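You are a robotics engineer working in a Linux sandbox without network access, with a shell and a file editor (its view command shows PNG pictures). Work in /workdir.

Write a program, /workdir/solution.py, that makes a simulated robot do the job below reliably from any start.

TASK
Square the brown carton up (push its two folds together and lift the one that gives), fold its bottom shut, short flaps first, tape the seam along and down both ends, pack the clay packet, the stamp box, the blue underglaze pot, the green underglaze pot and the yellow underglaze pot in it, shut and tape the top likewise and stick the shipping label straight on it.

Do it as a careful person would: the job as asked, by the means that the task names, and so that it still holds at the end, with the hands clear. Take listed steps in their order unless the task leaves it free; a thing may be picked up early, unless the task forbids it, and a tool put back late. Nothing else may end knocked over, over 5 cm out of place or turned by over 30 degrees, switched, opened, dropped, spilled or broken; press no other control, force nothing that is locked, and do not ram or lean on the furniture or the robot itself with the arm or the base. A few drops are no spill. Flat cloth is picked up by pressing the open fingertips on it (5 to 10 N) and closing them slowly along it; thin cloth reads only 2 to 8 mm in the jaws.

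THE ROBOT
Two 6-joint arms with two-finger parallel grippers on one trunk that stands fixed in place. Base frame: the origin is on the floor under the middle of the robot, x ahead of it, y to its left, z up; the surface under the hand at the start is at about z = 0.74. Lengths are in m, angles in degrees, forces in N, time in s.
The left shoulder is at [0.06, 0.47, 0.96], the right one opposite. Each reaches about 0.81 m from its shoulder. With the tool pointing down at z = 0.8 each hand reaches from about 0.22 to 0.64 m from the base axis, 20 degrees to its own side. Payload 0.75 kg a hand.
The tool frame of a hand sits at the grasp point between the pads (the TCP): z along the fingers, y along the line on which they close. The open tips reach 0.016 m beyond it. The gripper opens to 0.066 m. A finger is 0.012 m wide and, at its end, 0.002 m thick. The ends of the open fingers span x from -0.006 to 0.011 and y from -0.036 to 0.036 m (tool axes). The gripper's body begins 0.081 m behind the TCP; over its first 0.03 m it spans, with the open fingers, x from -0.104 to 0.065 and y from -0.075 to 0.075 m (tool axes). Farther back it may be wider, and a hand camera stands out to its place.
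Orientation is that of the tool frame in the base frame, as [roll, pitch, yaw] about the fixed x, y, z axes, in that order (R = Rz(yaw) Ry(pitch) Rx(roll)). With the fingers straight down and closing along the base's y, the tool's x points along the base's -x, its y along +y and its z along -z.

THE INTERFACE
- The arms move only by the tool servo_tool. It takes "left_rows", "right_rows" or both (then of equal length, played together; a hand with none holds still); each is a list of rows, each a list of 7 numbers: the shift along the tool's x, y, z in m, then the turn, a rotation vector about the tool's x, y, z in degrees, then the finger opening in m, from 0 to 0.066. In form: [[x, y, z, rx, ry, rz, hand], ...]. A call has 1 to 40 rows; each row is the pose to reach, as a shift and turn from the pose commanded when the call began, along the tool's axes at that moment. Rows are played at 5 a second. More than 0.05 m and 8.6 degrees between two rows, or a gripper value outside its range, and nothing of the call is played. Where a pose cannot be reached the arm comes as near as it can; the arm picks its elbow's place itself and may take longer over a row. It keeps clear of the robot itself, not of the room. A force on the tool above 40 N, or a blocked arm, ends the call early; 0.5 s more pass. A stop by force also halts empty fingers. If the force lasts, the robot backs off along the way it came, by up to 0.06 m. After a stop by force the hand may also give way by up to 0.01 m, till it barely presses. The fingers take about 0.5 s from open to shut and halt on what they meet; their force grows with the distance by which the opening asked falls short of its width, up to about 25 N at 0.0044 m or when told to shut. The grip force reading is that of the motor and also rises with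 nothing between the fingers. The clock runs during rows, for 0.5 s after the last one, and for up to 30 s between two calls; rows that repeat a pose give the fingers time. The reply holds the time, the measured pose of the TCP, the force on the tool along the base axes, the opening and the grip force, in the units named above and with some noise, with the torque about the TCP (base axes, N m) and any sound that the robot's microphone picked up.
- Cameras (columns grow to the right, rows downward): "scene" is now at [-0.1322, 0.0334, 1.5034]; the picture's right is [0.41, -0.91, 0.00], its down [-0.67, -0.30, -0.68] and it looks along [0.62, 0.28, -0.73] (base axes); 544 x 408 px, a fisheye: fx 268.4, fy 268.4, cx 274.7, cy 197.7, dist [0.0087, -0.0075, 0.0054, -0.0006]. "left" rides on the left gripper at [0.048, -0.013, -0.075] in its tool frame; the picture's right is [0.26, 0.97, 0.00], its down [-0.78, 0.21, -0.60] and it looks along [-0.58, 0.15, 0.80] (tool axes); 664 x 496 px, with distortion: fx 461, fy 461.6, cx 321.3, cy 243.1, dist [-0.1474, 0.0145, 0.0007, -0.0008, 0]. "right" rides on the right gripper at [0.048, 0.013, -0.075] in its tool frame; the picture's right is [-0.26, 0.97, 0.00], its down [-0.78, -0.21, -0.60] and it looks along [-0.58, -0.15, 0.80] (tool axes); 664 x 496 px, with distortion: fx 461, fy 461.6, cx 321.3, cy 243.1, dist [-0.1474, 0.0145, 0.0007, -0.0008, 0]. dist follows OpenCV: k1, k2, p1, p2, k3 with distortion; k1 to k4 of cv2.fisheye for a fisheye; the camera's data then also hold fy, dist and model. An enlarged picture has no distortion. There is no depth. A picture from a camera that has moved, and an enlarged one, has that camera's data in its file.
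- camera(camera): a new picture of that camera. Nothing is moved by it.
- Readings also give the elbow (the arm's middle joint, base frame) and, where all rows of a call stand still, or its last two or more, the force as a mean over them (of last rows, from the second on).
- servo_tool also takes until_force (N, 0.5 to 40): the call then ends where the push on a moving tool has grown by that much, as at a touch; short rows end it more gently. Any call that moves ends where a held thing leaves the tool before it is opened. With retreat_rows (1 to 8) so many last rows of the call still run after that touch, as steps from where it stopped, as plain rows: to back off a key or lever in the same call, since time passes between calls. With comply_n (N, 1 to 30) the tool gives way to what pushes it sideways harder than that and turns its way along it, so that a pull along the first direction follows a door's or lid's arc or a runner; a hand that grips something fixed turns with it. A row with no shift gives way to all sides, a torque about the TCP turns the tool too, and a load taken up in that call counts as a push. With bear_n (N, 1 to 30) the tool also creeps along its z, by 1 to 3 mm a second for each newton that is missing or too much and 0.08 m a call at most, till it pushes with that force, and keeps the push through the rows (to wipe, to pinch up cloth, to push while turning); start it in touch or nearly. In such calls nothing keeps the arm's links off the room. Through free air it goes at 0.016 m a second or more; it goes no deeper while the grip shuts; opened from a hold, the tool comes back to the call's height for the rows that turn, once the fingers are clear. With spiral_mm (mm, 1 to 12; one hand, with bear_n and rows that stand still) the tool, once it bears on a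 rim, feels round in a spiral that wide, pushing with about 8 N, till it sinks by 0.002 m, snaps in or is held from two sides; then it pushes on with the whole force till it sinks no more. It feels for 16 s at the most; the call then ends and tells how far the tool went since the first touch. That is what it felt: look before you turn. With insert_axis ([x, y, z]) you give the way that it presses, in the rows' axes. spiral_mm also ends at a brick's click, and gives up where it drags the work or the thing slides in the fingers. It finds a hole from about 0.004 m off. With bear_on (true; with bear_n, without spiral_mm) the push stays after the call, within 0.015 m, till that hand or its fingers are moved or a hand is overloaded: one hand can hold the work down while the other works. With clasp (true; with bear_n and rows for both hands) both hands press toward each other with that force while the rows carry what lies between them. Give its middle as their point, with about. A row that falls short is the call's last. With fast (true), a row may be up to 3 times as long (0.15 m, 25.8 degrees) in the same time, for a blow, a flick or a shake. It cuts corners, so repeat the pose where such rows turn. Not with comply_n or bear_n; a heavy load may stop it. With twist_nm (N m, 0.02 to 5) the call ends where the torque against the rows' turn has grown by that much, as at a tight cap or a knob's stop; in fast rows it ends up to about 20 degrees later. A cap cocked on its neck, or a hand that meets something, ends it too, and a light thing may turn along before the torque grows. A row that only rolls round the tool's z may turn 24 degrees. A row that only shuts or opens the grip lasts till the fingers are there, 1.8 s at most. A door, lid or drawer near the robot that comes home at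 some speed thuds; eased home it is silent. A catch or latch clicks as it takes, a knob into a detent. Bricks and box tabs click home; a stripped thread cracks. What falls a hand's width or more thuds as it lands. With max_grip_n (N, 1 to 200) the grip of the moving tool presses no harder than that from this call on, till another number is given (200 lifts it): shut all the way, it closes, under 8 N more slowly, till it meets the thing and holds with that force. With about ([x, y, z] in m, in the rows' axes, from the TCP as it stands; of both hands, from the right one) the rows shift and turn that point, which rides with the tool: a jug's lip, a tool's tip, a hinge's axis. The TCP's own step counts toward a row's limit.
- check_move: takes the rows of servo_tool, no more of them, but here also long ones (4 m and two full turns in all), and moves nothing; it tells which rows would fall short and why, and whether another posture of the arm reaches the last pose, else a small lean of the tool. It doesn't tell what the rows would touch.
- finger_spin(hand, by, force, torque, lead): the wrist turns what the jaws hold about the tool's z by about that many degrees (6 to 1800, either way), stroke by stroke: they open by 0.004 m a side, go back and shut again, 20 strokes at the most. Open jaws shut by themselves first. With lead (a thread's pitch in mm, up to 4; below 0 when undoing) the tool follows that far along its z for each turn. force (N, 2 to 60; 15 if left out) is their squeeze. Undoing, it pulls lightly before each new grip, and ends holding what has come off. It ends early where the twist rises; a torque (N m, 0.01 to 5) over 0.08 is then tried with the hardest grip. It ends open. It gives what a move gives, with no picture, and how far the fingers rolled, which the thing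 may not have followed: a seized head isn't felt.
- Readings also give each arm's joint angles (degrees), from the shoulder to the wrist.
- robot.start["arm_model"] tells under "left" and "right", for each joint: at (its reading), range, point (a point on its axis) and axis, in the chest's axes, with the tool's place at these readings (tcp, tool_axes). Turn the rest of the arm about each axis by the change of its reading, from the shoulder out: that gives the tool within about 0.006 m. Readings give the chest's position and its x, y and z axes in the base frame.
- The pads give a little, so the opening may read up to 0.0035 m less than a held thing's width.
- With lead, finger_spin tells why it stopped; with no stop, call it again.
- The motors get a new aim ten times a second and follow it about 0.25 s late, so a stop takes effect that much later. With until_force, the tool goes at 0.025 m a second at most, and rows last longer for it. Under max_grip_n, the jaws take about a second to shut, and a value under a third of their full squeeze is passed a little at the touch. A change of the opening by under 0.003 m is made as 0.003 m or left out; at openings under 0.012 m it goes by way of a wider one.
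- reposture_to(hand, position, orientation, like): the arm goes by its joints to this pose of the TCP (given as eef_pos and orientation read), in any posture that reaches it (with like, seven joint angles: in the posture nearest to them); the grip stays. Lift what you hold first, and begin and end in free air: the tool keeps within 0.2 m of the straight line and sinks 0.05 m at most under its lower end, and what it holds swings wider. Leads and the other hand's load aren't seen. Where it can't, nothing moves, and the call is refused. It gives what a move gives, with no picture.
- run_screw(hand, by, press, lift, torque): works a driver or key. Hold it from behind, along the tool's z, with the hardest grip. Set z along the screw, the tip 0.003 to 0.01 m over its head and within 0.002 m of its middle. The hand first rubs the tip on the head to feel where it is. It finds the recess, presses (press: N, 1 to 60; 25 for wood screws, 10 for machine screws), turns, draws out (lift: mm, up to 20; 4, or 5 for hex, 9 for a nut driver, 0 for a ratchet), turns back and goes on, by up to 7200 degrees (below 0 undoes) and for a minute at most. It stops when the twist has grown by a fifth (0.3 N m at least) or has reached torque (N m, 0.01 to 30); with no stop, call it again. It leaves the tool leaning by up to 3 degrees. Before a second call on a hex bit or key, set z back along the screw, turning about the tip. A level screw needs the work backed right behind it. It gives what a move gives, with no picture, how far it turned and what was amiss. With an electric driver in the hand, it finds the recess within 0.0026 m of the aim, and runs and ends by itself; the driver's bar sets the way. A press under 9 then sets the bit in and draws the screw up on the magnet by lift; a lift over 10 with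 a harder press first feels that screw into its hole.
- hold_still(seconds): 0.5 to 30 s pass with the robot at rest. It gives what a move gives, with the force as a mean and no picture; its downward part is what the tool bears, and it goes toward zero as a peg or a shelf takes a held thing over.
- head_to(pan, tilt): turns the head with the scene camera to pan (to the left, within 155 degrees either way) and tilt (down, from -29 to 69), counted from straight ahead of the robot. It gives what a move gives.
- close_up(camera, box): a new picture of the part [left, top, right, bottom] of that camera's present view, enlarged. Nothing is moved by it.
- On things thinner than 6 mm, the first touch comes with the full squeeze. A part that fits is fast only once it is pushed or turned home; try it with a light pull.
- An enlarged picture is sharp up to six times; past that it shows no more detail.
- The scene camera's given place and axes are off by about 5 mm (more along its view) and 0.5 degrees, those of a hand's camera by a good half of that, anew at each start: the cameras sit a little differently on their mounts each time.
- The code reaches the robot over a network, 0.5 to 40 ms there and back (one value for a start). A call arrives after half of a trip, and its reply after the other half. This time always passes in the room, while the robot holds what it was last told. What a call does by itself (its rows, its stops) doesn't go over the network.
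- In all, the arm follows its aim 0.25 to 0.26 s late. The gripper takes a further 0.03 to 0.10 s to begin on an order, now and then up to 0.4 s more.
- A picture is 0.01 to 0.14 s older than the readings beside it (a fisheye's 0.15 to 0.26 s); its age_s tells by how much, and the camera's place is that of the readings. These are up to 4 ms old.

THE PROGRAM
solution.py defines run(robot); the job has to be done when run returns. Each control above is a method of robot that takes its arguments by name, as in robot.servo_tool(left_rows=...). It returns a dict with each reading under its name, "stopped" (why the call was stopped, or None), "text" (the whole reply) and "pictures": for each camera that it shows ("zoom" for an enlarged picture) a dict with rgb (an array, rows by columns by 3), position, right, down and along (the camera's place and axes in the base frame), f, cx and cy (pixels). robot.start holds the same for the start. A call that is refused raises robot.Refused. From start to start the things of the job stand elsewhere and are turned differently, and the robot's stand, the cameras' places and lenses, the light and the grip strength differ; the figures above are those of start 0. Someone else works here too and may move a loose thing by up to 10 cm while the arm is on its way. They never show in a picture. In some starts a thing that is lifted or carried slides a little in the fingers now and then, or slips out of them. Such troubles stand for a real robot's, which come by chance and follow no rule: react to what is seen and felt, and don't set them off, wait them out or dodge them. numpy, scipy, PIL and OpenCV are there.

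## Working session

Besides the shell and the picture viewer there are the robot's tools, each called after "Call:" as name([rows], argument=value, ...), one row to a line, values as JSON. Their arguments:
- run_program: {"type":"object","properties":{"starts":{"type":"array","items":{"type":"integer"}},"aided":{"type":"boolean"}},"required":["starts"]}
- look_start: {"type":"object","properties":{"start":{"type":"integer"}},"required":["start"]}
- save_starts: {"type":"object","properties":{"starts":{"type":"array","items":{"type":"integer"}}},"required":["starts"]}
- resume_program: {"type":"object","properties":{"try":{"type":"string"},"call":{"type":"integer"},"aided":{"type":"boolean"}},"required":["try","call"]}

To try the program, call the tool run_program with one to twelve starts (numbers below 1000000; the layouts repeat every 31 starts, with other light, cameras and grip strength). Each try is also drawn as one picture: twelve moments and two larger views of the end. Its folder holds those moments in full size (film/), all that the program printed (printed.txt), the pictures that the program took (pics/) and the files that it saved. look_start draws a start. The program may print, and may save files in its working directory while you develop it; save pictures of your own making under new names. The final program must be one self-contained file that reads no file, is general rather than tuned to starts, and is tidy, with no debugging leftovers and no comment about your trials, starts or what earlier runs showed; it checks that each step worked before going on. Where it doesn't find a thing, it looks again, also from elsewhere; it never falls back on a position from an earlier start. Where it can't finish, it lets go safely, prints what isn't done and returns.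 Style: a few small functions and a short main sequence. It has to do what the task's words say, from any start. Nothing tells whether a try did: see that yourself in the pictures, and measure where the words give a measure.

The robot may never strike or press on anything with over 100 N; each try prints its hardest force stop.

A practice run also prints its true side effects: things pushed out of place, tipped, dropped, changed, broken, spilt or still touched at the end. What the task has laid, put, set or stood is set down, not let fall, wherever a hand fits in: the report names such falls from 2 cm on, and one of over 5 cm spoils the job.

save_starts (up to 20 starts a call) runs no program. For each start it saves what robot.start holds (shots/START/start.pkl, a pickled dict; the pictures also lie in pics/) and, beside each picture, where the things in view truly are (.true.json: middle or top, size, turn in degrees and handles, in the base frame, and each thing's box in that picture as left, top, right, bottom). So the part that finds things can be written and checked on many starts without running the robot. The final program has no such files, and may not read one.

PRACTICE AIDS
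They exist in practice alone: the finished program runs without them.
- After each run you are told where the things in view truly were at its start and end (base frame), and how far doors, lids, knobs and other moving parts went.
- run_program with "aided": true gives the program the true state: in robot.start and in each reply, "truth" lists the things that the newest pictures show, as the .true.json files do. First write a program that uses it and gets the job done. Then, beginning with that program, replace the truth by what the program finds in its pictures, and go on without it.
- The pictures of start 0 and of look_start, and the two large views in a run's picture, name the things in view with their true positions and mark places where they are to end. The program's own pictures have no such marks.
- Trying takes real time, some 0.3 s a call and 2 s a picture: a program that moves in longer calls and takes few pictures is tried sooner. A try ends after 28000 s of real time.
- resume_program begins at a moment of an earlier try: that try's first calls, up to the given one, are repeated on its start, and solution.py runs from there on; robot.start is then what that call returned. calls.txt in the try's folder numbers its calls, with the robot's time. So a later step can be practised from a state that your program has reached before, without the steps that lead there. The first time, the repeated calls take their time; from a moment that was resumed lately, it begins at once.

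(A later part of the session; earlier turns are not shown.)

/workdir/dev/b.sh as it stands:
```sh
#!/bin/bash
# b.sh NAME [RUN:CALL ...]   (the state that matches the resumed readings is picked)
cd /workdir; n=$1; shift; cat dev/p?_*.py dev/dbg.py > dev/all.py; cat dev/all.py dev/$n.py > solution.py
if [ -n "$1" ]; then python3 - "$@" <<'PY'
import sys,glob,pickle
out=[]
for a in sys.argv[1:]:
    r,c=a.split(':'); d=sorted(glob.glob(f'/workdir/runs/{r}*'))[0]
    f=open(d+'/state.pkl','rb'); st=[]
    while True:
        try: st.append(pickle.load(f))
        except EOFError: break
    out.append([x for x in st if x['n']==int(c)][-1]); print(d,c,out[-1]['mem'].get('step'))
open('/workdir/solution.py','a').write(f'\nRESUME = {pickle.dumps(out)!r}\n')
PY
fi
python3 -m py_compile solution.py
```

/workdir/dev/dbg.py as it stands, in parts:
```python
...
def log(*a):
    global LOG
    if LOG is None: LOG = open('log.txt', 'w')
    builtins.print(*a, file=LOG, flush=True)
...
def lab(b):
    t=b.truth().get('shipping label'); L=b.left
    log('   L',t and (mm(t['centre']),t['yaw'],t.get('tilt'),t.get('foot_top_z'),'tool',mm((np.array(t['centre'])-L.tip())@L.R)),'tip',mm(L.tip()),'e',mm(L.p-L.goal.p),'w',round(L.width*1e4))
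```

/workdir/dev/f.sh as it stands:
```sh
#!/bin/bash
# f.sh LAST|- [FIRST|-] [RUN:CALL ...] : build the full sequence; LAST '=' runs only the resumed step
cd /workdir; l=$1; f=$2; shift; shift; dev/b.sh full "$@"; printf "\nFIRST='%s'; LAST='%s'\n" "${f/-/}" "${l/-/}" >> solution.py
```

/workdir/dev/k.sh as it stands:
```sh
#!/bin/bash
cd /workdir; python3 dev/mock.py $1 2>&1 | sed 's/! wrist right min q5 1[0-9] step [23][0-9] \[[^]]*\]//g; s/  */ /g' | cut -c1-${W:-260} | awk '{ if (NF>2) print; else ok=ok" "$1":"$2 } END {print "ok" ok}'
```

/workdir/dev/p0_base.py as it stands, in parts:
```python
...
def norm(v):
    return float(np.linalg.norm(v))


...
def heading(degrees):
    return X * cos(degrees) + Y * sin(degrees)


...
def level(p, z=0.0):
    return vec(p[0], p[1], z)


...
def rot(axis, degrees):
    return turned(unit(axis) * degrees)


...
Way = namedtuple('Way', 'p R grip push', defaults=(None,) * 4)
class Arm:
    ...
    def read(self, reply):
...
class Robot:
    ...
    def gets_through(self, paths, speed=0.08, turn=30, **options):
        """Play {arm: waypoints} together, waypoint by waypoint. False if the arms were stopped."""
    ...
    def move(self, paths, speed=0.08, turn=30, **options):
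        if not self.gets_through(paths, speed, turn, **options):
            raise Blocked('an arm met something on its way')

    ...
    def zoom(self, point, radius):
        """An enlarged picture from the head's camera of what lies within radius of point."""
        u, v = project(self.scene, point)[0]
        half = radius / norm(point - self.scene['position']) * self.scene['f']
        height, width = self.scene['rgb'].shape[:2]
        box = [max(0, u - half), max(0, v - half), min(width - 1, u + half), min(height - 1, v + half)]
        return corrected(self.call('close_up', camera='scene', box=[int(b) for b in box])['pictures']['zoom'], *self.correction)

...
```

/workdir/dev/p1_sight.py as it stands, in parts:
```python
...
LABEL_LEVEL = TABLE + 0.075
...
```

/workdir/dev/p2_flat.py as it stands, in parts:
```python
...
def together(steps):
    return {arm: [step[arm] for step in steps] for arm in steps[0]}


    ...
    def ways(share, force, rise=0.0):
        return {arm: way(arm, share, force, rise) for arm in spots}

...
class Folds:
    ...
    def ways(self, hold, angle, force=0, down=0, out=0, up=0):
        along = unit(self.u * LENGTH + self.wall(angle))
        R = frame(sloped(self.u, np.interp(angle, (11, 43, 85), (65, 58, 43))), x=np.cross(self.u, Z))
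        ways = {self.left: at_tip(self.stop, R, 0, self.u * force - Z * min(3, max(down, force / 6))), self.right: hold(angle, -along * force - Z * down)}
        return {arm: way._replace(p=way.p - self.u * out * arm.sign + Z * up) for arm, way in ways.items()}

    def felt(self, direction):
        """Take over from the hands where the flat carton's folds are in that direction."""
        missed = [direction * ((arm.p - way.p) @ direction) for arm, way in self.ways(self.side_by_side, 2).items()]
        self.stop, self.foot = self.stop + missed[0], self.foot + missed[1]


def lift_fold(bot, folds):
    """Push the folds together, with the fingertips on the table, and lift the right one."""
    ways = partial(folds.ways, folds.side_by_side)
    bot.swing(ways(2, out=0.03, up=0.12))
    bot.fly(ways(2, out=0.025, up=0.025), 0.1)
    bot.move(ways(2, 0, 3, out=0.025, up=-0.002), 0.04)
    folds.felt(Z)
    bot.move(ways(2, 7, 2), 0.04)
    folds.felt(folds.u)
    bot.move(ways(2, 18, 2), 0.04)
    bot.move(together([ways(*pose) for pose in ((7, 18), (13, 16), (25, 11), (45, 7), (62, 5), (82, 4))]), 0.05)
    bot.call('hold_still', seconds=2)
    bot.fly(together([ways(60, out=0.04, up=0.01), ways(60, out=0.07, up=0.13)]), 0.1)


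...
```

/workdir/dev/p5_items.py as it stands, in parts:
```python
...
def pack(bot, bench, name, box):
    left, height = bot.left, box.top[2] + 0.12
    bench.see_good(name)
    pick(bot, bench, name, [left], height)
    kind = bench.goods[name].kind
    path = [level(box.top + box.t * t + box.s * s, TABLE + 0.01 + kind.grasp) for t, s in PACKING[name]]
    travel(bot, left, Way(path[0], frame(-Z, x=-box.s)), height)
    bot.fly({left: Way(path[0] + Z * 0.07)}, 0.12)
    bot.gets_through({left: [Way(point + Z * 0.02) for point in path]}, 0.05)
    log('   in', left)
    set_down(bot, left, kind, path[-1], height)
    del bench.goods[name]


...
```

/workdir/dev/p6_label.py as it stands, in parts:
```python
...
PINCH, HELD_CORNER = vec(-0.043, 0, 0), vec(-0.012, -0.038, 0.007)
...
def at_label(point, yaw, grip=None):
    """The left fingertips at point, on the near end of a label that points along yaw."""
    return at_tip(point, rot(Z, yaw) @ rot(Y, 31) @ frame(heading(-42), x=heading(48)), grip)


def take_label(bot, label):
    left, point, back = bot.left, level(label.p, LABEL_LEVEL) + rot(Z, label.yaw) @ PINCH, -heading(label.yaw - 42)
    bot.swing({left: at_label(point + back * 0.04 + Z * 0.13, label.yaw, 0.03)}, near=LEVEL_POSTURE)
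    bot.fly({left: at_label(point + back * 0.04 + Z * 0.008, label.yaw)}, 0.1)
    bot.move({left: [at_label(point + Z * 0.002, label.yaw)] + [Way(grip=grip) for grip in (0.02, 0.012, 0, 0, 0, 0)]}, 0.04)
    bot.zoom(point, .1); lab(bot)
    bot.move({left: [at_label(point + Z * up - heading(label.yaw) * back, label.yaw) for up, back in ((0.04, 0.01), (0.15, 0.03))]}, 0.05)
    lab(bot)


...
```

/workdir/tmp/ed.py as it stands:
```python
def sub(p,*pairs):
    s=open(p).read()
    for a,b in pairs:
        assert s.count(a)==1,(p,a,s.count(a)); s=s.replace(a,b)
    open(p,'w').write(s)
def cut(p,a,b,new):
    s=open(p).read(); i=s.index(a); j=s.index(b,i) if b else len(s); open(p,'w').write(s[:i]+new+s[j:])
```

```bash
cd /workdir && cat dev/p3_flaps.py dev/p4_tape.py
```

```text
# ---------------------------------------------------------------- the flaps

# The angles at which the far and the near flap stand while the carton is packed.
LAID_OUT = (-62, -13)


def hook(arm, hinge, way, angle, radius, R, opening, force, gap):
    """The jaws astride a flap that is bent toward way by angle, the hind fingertip gap behind its middle."""
    behind = Z * sin(angle) - way * cos(angle)
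    ahead = R[:, 1] * np.sign(R[:, 1] @ way)
    tip = hinge + (Z * cos(angle) + way * sin(angle)) * radius + behind * gap
    return arm.touch(tip + ahead * opening / 2, R, opening, -behind * force)


def on_short_flaps(bot, box, angle, radius, slope, opening, force=0, gap=0.004):
    hinge = box.top - Z * 0.004 + box.s * 0.008
    return {arm: hook(arm, hinge + box.t * arm.sign * LENGTH / 2, -box.t * arm.sign, angle, radius,
                      rot(box.t, -6) @ frame(sloped(-box.t * arm.sign, slope), x=-box.s), opening, force, gap)
            for arm in bot.arms}


def astride_long_flap(arm, box, angle, radius, roll, opening, gap=0.0, force=0):
    """The left hand on the far flap or the right one on the near flap, which is bent outward by angle."""
    R = rot(np.cross(Z, box.s), roll * arm.sign) @ frame(sloped(-box.t * arm.sign, 73 - 7 * arm.sign), x=box.t * arm.sign)
    return hook(arm, box.top + box.s * arm.sign * WIDTH / 2 + box.t * 0.05, box.s * arm.sign, angle, radius, R, opening, force, gap)


def outside_long_flap(arm, box, angle, radius, force=0):
    """The left hand's shut fingers on the far flap; the right hand faces the near one, its fingers side by side."""
    along, behind = (Z * cos(a) - box.s * arm.sign * sin(a) for a in (angle, angle - 90))
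    if arm.sign > 0:
        R, opening = rot(np.cross(Z, box.s), np.interp(angle, (-10, 40), (25, 0))) @ frame(sloped(-box.t, 63), x=box.t), 0
    else:
        R, opening = frame(sloped(box.s, np.interp(angle, (-70, -15), (76, 56))), x=-Z), 0.06
    return arm.touch(box.top + box.t * 0.005 + box.s * arm.sign * WIDTH / 2 + along * radius + behind * 0.006, R, opening, -behind * force)


def bear(bot, ways, forces):
    """Go to ways(forces), adding to each hand's force for as long as its soft arm lags. The forces that it took."""
    for _ in range(4):
        goals = ways(*forces)
        bot.move(goals, 0.05)
        lags = np.array([(goals[arm].p - arm.p) @ unit(goals[arm].push) if arm in goals else 0 for arm in bot.arms])
        bot.snap(); bot.st(bot.bench.box, ii(forces) + ' ' + mm(lags))
        forces = np.clip(forces + np.clip(lags * 200, -3, 3), 1, 15)
        if lags.max() < 0.009:
            break
    return forces


def spread_long_flaps(bot, box):
    """Pinch both long flaps and bend them a little outward, so that the short ones pass between them."""
    def ways(*poses):
        return {arm: [astride_long_flap(arm, box, *pose) for pose in poses] for arm in bot.arms}

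    bot.swing({arm: astride_long_flap(arm, box, 0, 0.125, 0, 0.06, 0.03) for arm in bot.arms})
    bot.fly(ways((0, 0.042, 0, 0.06, 0.03)), 0.1)
    bot.move(ways(*[(0, 0.042, 0, opening, opening / 2) for opening in (0.04, 0.025, 0.012, 0, 0, 0)],
                  *[(angle, 0.042, angle, 0) for angle in (12, 24, 36, 36, 36)]), 0.06)
    bot.fly(ways((18, 0.042, 18, 0), (16, 0.042, 16, 0.03, 0.015), (16, 0.042, 16, 0.06, 0.03), (12, 0.125, 12, 0.06, 0.03)), 0.1)


def lay_far_flap_out(bot, box):
    """The right hand holds the carton by the root of the near flap, while the left one presses the far flap flat."""
    left, right = bot.arms
    far, near = (partial(astride_long_flap, arm, box) for arm in bot.arms)
    start, lean = -box.flaps[::2]

    def pressing(angle, force, _=0):
        backing = near(lean, 0.016, lean, 0)._replace(push=-box.s * force * cos(angle) - Z * 5)
        return {left: far(angle, 0.053, 0, 0.048, 0, force), right: backing}

    bot.swing({left: far(0, 0.125, 0, 0.06, 0.015), right: near(lean, 0.125, lean, 0.05, 0.025)})
    bot.fly({left: far(start, 0.053, 0, 0.06, 0.018), right: near(lean, 0.016, lean, 0.05, 0.025)}, 0.1)
    bot.move({left: far(start, 0.053, 0, 0.048, 0.004), right: [near(lean, 0.016, lean, opening, opening / 2) for opening in (0.03, 0.015, 0, 0, 0)]}, 0.06)
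    forces = vec(7, 0)
    for angle in (36, 54, 72, 88, 104):
        forces = bear(bot, partial(pressing, angle), forces)
    bot.call('hold_still', seconds=5)
    bot.move({left: [far(80, 0.054, 0, 0.05, 0.006, 3), far(52, 0.056, 0, 0.05, 0.018)], right: Way(push=ZERO)}, 0.1)
    bot.move({right: [near(lean, 0.016, lean, opening, opening / 2) for opening in (0.02, 0.05, 0.05)]})
    bot.fly({left: far(30, 0.125, 0, 0.05, 0.018), right: near(lean, 0.125, lean, 0.05, 0.025)}, 0.1)


def fold_short_flaps(bot, box):
    """Fold both short flaps far into the carton and hold them till they spring back no farther than level."""
    bot.swing(on_short_flaps(bot, box, 0, 0.125, 75, 0.06, gap=0.032))
    bot.fly(on_short_flaps(bot, box, 0, 0.052, 75, 0.06, gap=0.032))
    bot.move(together([on_short_flaps(bot, box, *pose) for pose in
                       ((0, 0.054, 72, 0.046, 0, 0.018), (0, 0.054, 70, 0.046, 1), (30, 0.054, 64, 0.046, 2), (55, 0.054, 60, 0.046, 2),
                        (75, 0.052, 60, 0.044, 2), (92, 0.046, 64, 0.02, 3), (120, 0.04, 76, 0.014, 3), (145, 0.038, 86, 0.014, 4), (170, 0.038, 94, 0.014, 6))]), 0.06)
    bot.call('hold_still', seconds=8)
    bot.angles(); bot.zoom(box.top, .25)
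    bot.move(together([on_short_flaps(bot, box, angle, radius, slope, 0.014, 0, 0.012) for angle, radius, slope in
                       ((140, 0.038, 86), (105, 0.035, 76), (40, 0.06, 72), (10, 0.125, 72))]))


def fold_long_flaps(bot, box):
    """Get under both long flaps from outside. The left hand backs the carton at the far flap's hinge while the near flap is shut."""
    left, right = bot.arms
    far, near = (partial(outside_long_flap, arm, box) for arm in bot.arms)
    under_far, under_near = np.minimum(box.flaps[::2], 0) - 25
    back = partial(far, -10, 0.02 if box.flaps[0] < 15 else -0.008)
    outside = {left: far(min(under_far, -60), 0.104), right: near(min(under_near, -60), 0.104)}
    bot.swing({arm: way._replace(p=level(way.p, box.top[2] + 0.125)) for arm, way in outside.items()})
    bot.fly(outside, 0.1)
    bot.move({left: [far(under_far, 0.06), far(-15, 0.056, 1), back(1)], right: [near(under_near, 0.06), near(-15, 0.057, 1)]}, 0.06)
    forces = vec(7, 6)
    for angle in (12, 38):
        forces = bear(bot, lambda backing, force: {left: back(backing), right: near(angle, 0.057, force)}, forces)
    bot.move({left: [back(forces[0] * 0.6), back(0), far(-15, 0.056)], right: [near(62, 0.053, 5), near(92, 0.046, 11)]}, 0.05)
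    forces = vec(6, 0)
    for angle in (10, 35, 60):
        forces = bear(bot, lambda force, _: {left: far(angle, 0.057, force)}, forces)
    bot.move({left: far(92, 0.052, 9)}, 0.05)
    bot.snap(); bot.st(box)
    bot.call('hold_still', seconds=6)
    bot.move({left: [far(75, 0.05), far(35, 0.055), far(0, 0.12)]})


def hold_long_flaps(bot, box):
    """The left hand comes down astride the seam and holds both flaps shut."""
    left = bot.left
    R = frame(sloped(-box.t, 56), x=box.t)
    ways = [hook(left, box.top + box.s * WIDTH / 2 + box.t * 0.08, -box.s, angle, radius, R, 0.048, force, gap)
            for angle, radius, force, gap in ((20, 0.11, 0, 0.01), (40, 0.056, 0, 0.01), (65, 0.052, 1, 0.004), (90, 0.051, 5, 0.004), (90, 0.051, 11, 0.004))]
    bot.fly({left: ways[0]})
    bot.fly({left: ways[1]}, 0.08)
    bot.move({left: ways[2:]}, 0.05)


def spread_bottom(bot, bench):
    bring_to(bot, bench, bench.station(BOTTOM_UP), 0)
    spread_long_flaps(bot, bench.box)
    bring_to(bot, bench, bench.station(BOTTOM_UP), -15)


def flare(bot, bench):
    """Take the open carton to where the left hand reaches into it, and bend its flaps out of the way."""
    goal = bench.packing_place()
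    nearer = goal.t * (0.352 - goal.top[0]) * 1.1
    bring_to(bot, bench, goal, bench.box.flaps[::2])
    if max(bench.box.flaps[::2]) > -8:
        spread_long_flaps(bot, bench.box._replace(top=bench.box.top + nearer))
    box = bench.see_box(np.minimum(bench.box.flaps[::2], -13), 0)
    for _ in range(3):
        lay_far_flap_out(bot, box._replace(top=box.top + nearer))
        box = bench.see_box(LAID_OUT, 0)
        if box.flaps[0] < -48:
            break
    else:
        raise Failure('the far flap does not stay open')
    pinch_short_flaps(bot, bot.arms, box, 0)
    carry(bot, box, goal, 0)
    bend_short_flaps(bot, goal, 0, 85)
    bot.call('hold_still', seconds=5)
    bend_short_flaps(bot, goal, 85, 50)
    bench.box = goal._replace(flaps=vec(LAID_OUT[0], -50, LAID_OUT[1], -50))
    let_go_of_short_flaps(bot, [bot.left], goal, 50)


def bring_back(bot, bench):
    """Raise the short flaps again and take the full carton to the station."""
    box, goal = bench.see_box(LAID_OUT, -50), bench.station(TOP_UP)
    pinch_short_flaps(bot, bot.arms, box, 50)
    bend_short_flaps(bot, box, 50, 0)
    carry(bot, box, goal, 0, 2)
    let_go_of_short_flaps(bot, bot.arms, goal, 0)
    bench.box = goal
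    bring_to(bot, bench, goal, LAID_OUT, -12)


def shut_short_flaps(bot, bench):
    for _ in range(3):
        fold_short_flaps(bot, bench.box)
        if min(bench.see_box(bench.box.flaps[::2], 92).flaps[1::2]) > 78:
            return
    raise Failure('the short flaps do not stay down')


def shut_long_flaps(bot, bench):
    """Fold the long flaps, which the left hand goes on holding."""
    right = bot.right
    for _ in range(4):
        if min(bench.box.flaps[::2]) > 70:
            hold_long_flaps(bot, bench.box)
        else:
            fold_long_flaps(bot, bench.box)
            box = bench.see_box((55, 90), 90, free=())
            if box.flaps[0] > 25 and box.flaps[2] > 72 and (right.tip() - box.top) @ box.s > -0.055 and right.tip()[2] < box.top[2] + 0.025:
                hold_long_flaps(bot, box)
            bot.fly({right: [Way(push=ZERO), Way(right.goal.p + Z * 0.02), Way(right.goal.p - box.s * 0.12 + Z * 0.1)]})
        if bot.left.goal.push[2] < -5 and min(bench.see_box(90, 90, free=[right]).flaps[::2]) > 76:
            return
        bench.see_box(np.minimum(bench.box.flaps[::2], 50), 92)
    raise Failure('the long flaps do not shut')


# ---------------------------------------------------------------- the tape gun

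NOSE, GUN_MIDDLE = vec(0.195, 0, -0.029), vec(0.058, 0.01, 0)
PIVOT = 36
# By how much the roller gives way for each newton, as the handle twists in the jaws.
GIVE = 0.0023
ROLLER_RADIUS = 0.012
GUN_GRIP = Way(vec(0, 0, -0.002), frame(sloped(X, 90 - PIVOT), x=X))


def with_gun(point, place, axes, grip=0, push=None, held=GUN_GRIP):
    """The waypoint that brings that point of the gun to place."""
    return Way(place + axes @ (held.p - point), axes @ held.R, grip, push)


def on_its_nose(grip_point, yaw, tilt, grip=0, push=None):
    """The gun tipped up from where it lies. Up to PIVOT it turns between the fingers of the upright hand."""
    way = with_gun(NOSE, grip_point + rot(Z, yaw) @ NOSE, rot(Z, yaw) @ rot(Y, tilt), grip, push)
    return way._replace(R=rot(Z, yaw) @ rot(Y, max(tilt, PIVOT)) @ GUN_GRIP.R)


def tipping_place(arm, gun):
    """Where, drawn back and turned as little as can be, the wrist can tip the gun up."""
    for change, back in sorted(product(range(-20, 21), np.arange(0, 0.17, 0.02)), key=lambda pair: abs(pair[0]) + 150 * pair[1]):
        place = Place(gun.p - heading(gun.yaw) * back, gun.yaw + change)
        ways = [on_its_nose(gun.p, place.yaw, 0), on_its_nose(*place[:2], 0), on_its_nose(*place[:2], PIVOT), raised(place)]
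        joints = [arm.solve(*way[:2]) for way in ways]
        if all(q is not None and q[2] > 32 and q[4] > 0 and abs(q[5]) < 170 and abs(q[5] - joints[0][5]) < 90 for q in joints):
            return place
    raise Failure('the tape gun is out of reach')


def raised(place):
    way = on_its_nose(*place[:2], 50)
    return way._replace(p=way.p + Z * 0.08 - heading(place.yaw) * 0.03, push=ZERO)


def gun_aloft(box):
    return with_gun(GUN_GRIP.p, vec(0.4, -0.4, 1.14), rot(Z, azimuth(box.t) + 90) @ rot(Y, 55))


def try_gun(bot, gun, place):
    """Take the handle lightly, tip the gun up on its nose, grip it hard and lift it."""
    right, way = bot.right, on_its_nose(gun.p, place.yaw, 0, 0.056)
    bot.swing({right: right.touch(way.p + Z * 0.12, way.R, 0.056)})
    bot.fly({right: way._replace(p=way.p + Z * 0.055)})
    if not (bot.gets_through({right: way}, 0.05, until_force=20) and bot.gets_through({right: [Way(grip=0)] * 7}, max_grip_n=12) and 0.018 < right.width < 0.031):
        return False
    bot.move({right: [on_its_nose(*place[:2], tilt, 0, Z * 2.5) for tilt in (1, 12, 24, PIVOT)]}, 0.06)
    bot.move({right: [Way()] * 4}, max_grip_n=200)
    right.hold(4.5, *(GUN_GRIP.R.T @ (point - GUN_GRIP.p) for point in (GUN_MIDDLE, ROLLER)))
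    with suppress(Dropped):
        bot.fly({right: raised(place)}, 0.1)
    return right.width > 0.015


def take_gun(bot, bench):
    right = bot.right
    for _ in range(5):
        gun = bench.gun
        place = tipping_place(right, gun)
        log('   gun', mm(gun.p), round(gun.yaw), mm(place.p - gun.p), round(place.yaw - gun.yaw))
        if try_gun(bot, gun, place):
            return bot.swing({right: gun_aloft(bench.box)})
        let_go(bot, right, 0.056, TABLE + 0.16)
        bot.rest(right)
        bench.see_gun()
    raise Failure('the tape gun cannot be picked up')


def stand_gun_on_nose(bot, place):
    """A gun that has swung down between the fingers meets the table early; it is tipped back there and brought again."""
    right = bot.right
    for _ in range(3):
        bot.swing({right: raised(place)})
        if bot.gets_through({right: on_its_nose(*place[:2], PIVOT, 0, -Z * 2)}, 0.06, until_force=18):
            return
        height = right.p[2] - TABLE
        bot.move({right: [Way(right.p - (heading(place.yaw) * sin(a) + Z * (1 - cos(a))) * height * 0.8, right.R, 0, -Z * 3) for a in (15, 30, 45, 55)]}, 0.06)
        bot.move({right: Way(right.goal.p + Z * 0.06, push=ZERO)})


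def put_gun_back(bot, bench, home):
    right, place = bot.right, tipping_place(bot.right, home)
    bot.fly({right: gun_aloft(bench.box)})
    stand_gun_on_nose(bot, place)
    right.hold(0, ZERO, ZERO)
    bot.move({right: [on_its_nose(*place[:2], tilt, 0, -Z * 2) for tilt in (PIVOT, PIVOT, PIVOT, 24, 12, 0, 0)]
              + [on_its_nose(home.p, place.yaw, 0, 0, ZERO)]}, 0.06, max_grip_n=12)
    bot.move({right: [Way(grip=0.05)] * 3}, max_grip_n=200)
    bot.fly({right: right.touch(right.goal.p + Z * 0.12, right.goal.R)})
    bot.rest(right)
    bench.see_gun()
    log('   back', mm(bench.gun.p - home.p), round(bench.gun.yaw - home.yaw))


class Roller:
    """Steers the gun's roller in the carton's axes: along the seam, across it and up."""

    def __init__(self, bot, box):
        self.bot, self.arm, self.top = bot, bot.right, box.top
        self.axes = np.column_stack([box.t, box.s, Z])
        self.held, self.miss, self.aim, self.aside = GUN_GRIP, ZERO, ZERO, 0.0
        self.swivel(-7)

    def way(self, along, up, pitch, ahead=0, down=0):
        """The handle is raised by pitch from the way that the gun rolls. Where the arm's reach needs it, the gun leans or is less pitched."""
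        t, s, _ = self.axes.T
        self.aim, push = self.top + self.axes @ (along, self.aside, up), t * ahead - Z * down
        for ease in np.linspace(0, 1, 60):
            angle = np.interp(ease, (0.2, 1), (pitch, 80))
            axes = frame(-s, x=-t * cos(angle) - Z * sin(angle)) @ rot(Y, np.interp(pitch, (30, 45, 60, 110), (12, 9, 3, 0)) + min(6, 30 * ease))
            soft = axes @ unit(np.cross(Z, ROLLER))
            way = with_gun(ROLLER, self.aim - self.axes @ self.miss + soft * (soft @ push) * GIVE, axes, 0, push, self.held)
            if norm(way.p - way.R @ Z * HAND - self.arm.shoulder) < 0.592:
                break
        return way

    def go(self, *poses, speed=0.045):
        """What is heard on the way: tape that comes off the roll rips, and snaps where it parts."""
        self.bot.heard = []
        for pose in poses:
            if not self.bot.gets_through({self.arm: [self.way(*pose)]}, speed):
                raise Astray('the tape gun is stuck')
            rep(self.bot, Box(self.top, *self.axes.T[:2]), mm(pose[:2]) + ' ' + ii(pose[2:]))
        return self.bot.heard

    def hangs(self, held):
        self.held, self.arm.lever = held, held.R.T @ (ROLLER - held.p)

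    def swivel(self, degrees):
        """Take the gun to have turned between the fingers."""
        self.hangs(self.held._replace(R=rot(Y, degrees) @ self.held.R))

    def gun_axes(self):
        return self.arm.R @ self.held.R.T

    def hangs_well(self):
        """Bring the gun over the far edge, and measure how it hangs from the hand."""
        arm = self.arm
        self.bot.fly({arm: self.way(-0.11, 0.05, 110)}, 0.1)
        axes = self.gun_axes()
        origin = arm.p - axes @ self.held.p
        seen = find_held_gun(self.bot.zoom(origin + axes @ X * 0.11, 0.135), origin, axes, self.held.p)
        if seen:
            origin, axes = seen
            self.hangs(Way(axes.T @ (arm.p - origin), axes.T @ arm.R))
            log(self.bot.n, 'seen', mm((origin + axes @ ROLLER - self.top) @ self.axes), 'held', mm(self.held.p - GUN_GRIP.p), ii(rotvec(GUN_GRIP.R @ self.held.R.T)))
        return bool(seen)

    def seen_off(self, finder, up=0.0):
        """How far the roller is seen to be from its aim; zero where it is hidden."""
        shift = finder(self.bot.zoom(self.aim, 0.13), self.aim + Z * up, self.gun_axes())
        log(self.bot.n, 'seen', shift is not None and mm((self.aim + shift - self.top) @ self.axes), 'miss', mm(self.miss))
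        return ZERO if shift is None else shift @ self.axes

    def sunk(self):
        """How much lower than expected the roller has found the carton."""
        arm = self.arm
        return (arm.goal.p - arm.p + (arm.goal.R - arm.R) @ arm.lever)[2]

    def land(self):
        """Hop over the far edge and bear on the top; farther in, if the roller goes down beside the carton."""
        sounds = []
        for along in (-0.094, -0.086, -0.078):
            sounds += self.go((-0.12, 0.036, 116), (along, 0.028, 108))
            ahead, across, _ = self.seen_off(roller_shift, -0.009)
            self.swivel(-0.9 * np.degrees(across / ROLLER[0]))
            sounds += self.go(*[(along + np.clip(-ahead - 0.008, 0, 0.014), *pose) for pose in ((0.026, 107), (ROLLER_RADIUS, 103, 1, 9))])
            log('   sunk', round(self.sunk(), 4))
            if self.sunk() < 0.009:
                return sounds
            self.miss = self.miss + Z * 0.3 * self.sunk()
        raise Astray('the roller misses the top')

    def follow(self, along, pitch, share=0.0):
        """Roll on along the top. The height felt, the way off the seam and that share of the lag are made up for."""
        sounds = self.go((along, ROLLER_RADIUS, pitch, 1, 9))
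        off = self.seen_off(roller_shift) + Z * self.sunk()
        if off[2] > 0.015 or off[0] < -0.035:
            raise Astray('the roller has caught')
        self.miss = self.miss + off * (share, 0, 0.7)
        self.swivel(-0.7 * np.degrees(off[1] / ROLLER[0]))
        return sounds


def roll_up_far_end(roller):
    roller.bot.fly({roller.arm: roller.way(-0.11, 0.05, 110)}, 0.05)
    roller.go((-0.155, 0.04, 115), (-0.15, -0.042, 134), speed=0.1)
    roller.go((-0.126, -0.042, 134), (-0.125, -0.032, 134, 9))
    return roller.go((-0.125, 0.008, 130, 8))


def roll_along_seam(roller, left):
    """The left hand lets go of the flaps once the tape holds them, and then presses the carton to the table."""
    bot, top, (t, s, _) = roller.bot, roller.top, roller.axes.T
    slant, spot = frame(sloped(rot(Z, -54) @ -t, 48), x=-Z), top - t * 0.03 + s * 0.03
    sounds = roller.go((-0.125, 0.014, 124, 1)) + roller.land()
    sounds += roller.follow(-0.075, 99) + roller.follow(-0.05, 93) + roller.follow(-0.015, 84)
    bot.fly({left: [Way(push=ZERO), Way(left.goal.p + Z * 0.03 + t * 0.02), Way(left.goal.p + Z * 0.05 + t * 0.06 + s * 0.12),
                    left.touch(top + s * 0.16 + Z * 0.05, slant, 0)]})
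    roller.aside = 0.003
    sounds += roller.follow(0.02, 76, 0.5) + roller.follow(0.055, 68, 0.9)
    sounds += roller.go((0.1, ROLLER_RADIUS, 61, 1, 8), (0.104, 0.014, 60, 0, 1), (0.11, 0.024, 50), (0.112, 0.022, 30))
    roller.miss = roller.miss + np.clip(roller.seen_off(hub_shift), (-0.03, 0, 0), (0.005, 0, 0))
    roller.aside = 0.009
    bot.fly({left: left.touch(spot + Z * 0.04, slant)})
    bot.move({left: [left.touch(spot + Z * 0.003, slant, 0, -Z * 7), Way(push=t * 2.5 - Z * 11)]}, 0.04)
    return sounds


def roll_down_near_end(roller):
    """What is heard till the roller has run down the wall. The blade then parts the tape."""
    sounds = roller.go((0.109, 0.02, 29), (0.109, ROLLER_RADIUS, 28, 0, 4), (0.124, ROLLER_RADIUS, 26, 0, 4),
                       (0.132, -0.01, 17), (0.128, -0.012, 14), (0.126, -0.015, 14, -6), (0.126, -0.035, 19, -6))
    roller.go((0.126, -0.05, 23, -6), (0.126, -0.047, 45, -6), (0.126, -0.047, 60, -4))
    roller.go((0.17, -0.04, 60), (0.17, 0.07, 75), speed=0.1)
    return sounds


def roll_tape(roller):
    """One strip from end to end. True if it was heard to come off the roll from the start, and in one piece."""
    bot, (left, right) = roller.bot, roller.bot.arms
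    try:
        start = roll_up_far_end(roller)
        if 'rip' not in start:
            raise Astray('the tape has not taken hold')
        whole = 'snap' not in start + roll_along_seam(roller, left) + roll_down_near_end(roller)
    except Astray as astray:
        log('   again', astray)
        drawn = right.p - roller.gun_axes() @ X * 0.04
        bot.move({right: [Way(right.p, right.R, 0, ZERO), Way(drawn), right.touch(drawn + Z * 0.08, right.R)]}, 0.06)
        whole = False
    drawn = left.goal.p - left.goal.R @ Z * 0.025
    bot.fly({left: [Way(push=ZERO), Way(drawn), Way(grip=0.05), Way(drawn + Z * 0.07 + Y * 0.12)]}, 0.1)
    log('   strip', whole)
    return whole


def tape(bot, bench):
    """One stroke of the gun over the flaps that the left hand holds shut. True if it went well."""
    box = bench.box._replace(top=bench.box.top + Z * BOARD)
    if norm(bench.gun.p - bench.see_gun().p) > 0.025:
        bench.gun_home = bench.gun
    for _ in range(3):
        try:
            take_gun(bot, bench)
            roller = Roller(bot, box)
            if roller.hangs_well():
                return roll_tape(roller)
        except Dropped:
            let_go(bot, bot.right, OPEN, BOTTOM_UP + 0.15)
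            raise Blocked('the tape gun slips out of the hand') from None
        finally:
            if bot.right.weight:
                put_gun_back(bot, bench, bench.gun_home)
    raise Failure('the tape gun does not stay in the hand')


def seal(bot, bench):
    """Shut the long flaps and tape them, till a whole strip holds them."""
    for strips in range(1, 5):
        slide_to(bot, bench, bench.station(bench.box.top[2]))
        shut_long_flaps(bot, bench)
        whole, box = tape(bot, bench), bench.see_box(90, 90)
        if (whole or strips > 2) and min(box.flaps[::2]) > 78 and tape_shows(bot.zoom(box.top, 0.16), box):
            return
    raise Failure('the tape does not hold')
```

```bash
cd /workdir && cat > tmp/e.py <<'EOF'
exec(open('tmp/ed.py').read())
sub('dev/p2_flat.py',
("""    bot.move(ways(2, 0, 3, out=0.025, up=-0.002), 0.04)
    folds.felt(Z)
    bot.move(ways(2, 7, 2), 0.04)
""","""    bot.gets_through(ways(2, 0, 1.5, out=0.025), 0.03)
    log('   touch', *bot.arms)
    folds.felt(Z)
    bot.move(together([ways(2, out=0.025, up=0.001), ways(2, out=0.004, up=0.001), ways(2, 7, 1)]), 0.04)
    log('   slid', *bot.arms)
"""))
sub('dev/p6_label.py',
("""    left, point, back = bot.left, level(label.p, LABEL_LEVEL) + rot(Z, label.yaw) @ PINCH, -heading(label.yaw - 42)
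""","""    \"\"\"Pinch the end that overhangs the feeder; jaws that stay apart have the feeder between them.\"\"\"
    left, point, back = bot.left, level(label.p, LABEL_LEVEL) + rot(Z, label.yaw) @ PINCH, -heading(label.yaw - 42)
"""),
("""    bot.move({left: [at_label(point + Z * 0.002, label.yaw)] + [Way(grip=grip) for grip in (0.02, 0.012, 0, 0, 0, 0)]}, 0.04)
    bot.zoom(point, .1); lab(bot)
""","""    for _ in range(4):
        bot.move({left: [at_label(point + Z * 0.002, label.yaw, 0.03)] + [Way(grip=grip) for grip in (0.02, 0.012, 0, 0, 0, 0)]}, 0.04)
        bot.zoom(point, .1); lab(bot)
        if left.width < 0.003:
            break
        bot.move({left: [Way(grip=0.03)] * 3})
        point = point - heading(label.yaw) * 0.005
"""))
sub('dev/p5_items.py',
("""    bot.gets_through({left: [Way(point + Z * 0.02) for point in path]}, 0.05)
    log('   in', left)
""","""    for up in (0.02, 0.028, 0.036):
        bot.gets_through({left: [Way(point + Z * up) for point in path]}, 0.05)
        log('   in', left)
        if norm((left.p - path[-1])[:2]) < 0.014:
            break
"""))
EOF
python3 tmp/e.py && dev/f.sh - - && dev/k.sh 0,7,16
```

```text
ok 0:918s 7:892s 16:907s
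```

```bash
cd /workdir && sed -i 's/for up in (0.02, 0.028, 0.036):/for up in (0.02, 0.028):/' dev/p5_items.py && dev/f.sh - -
```

```text
(no output)
```

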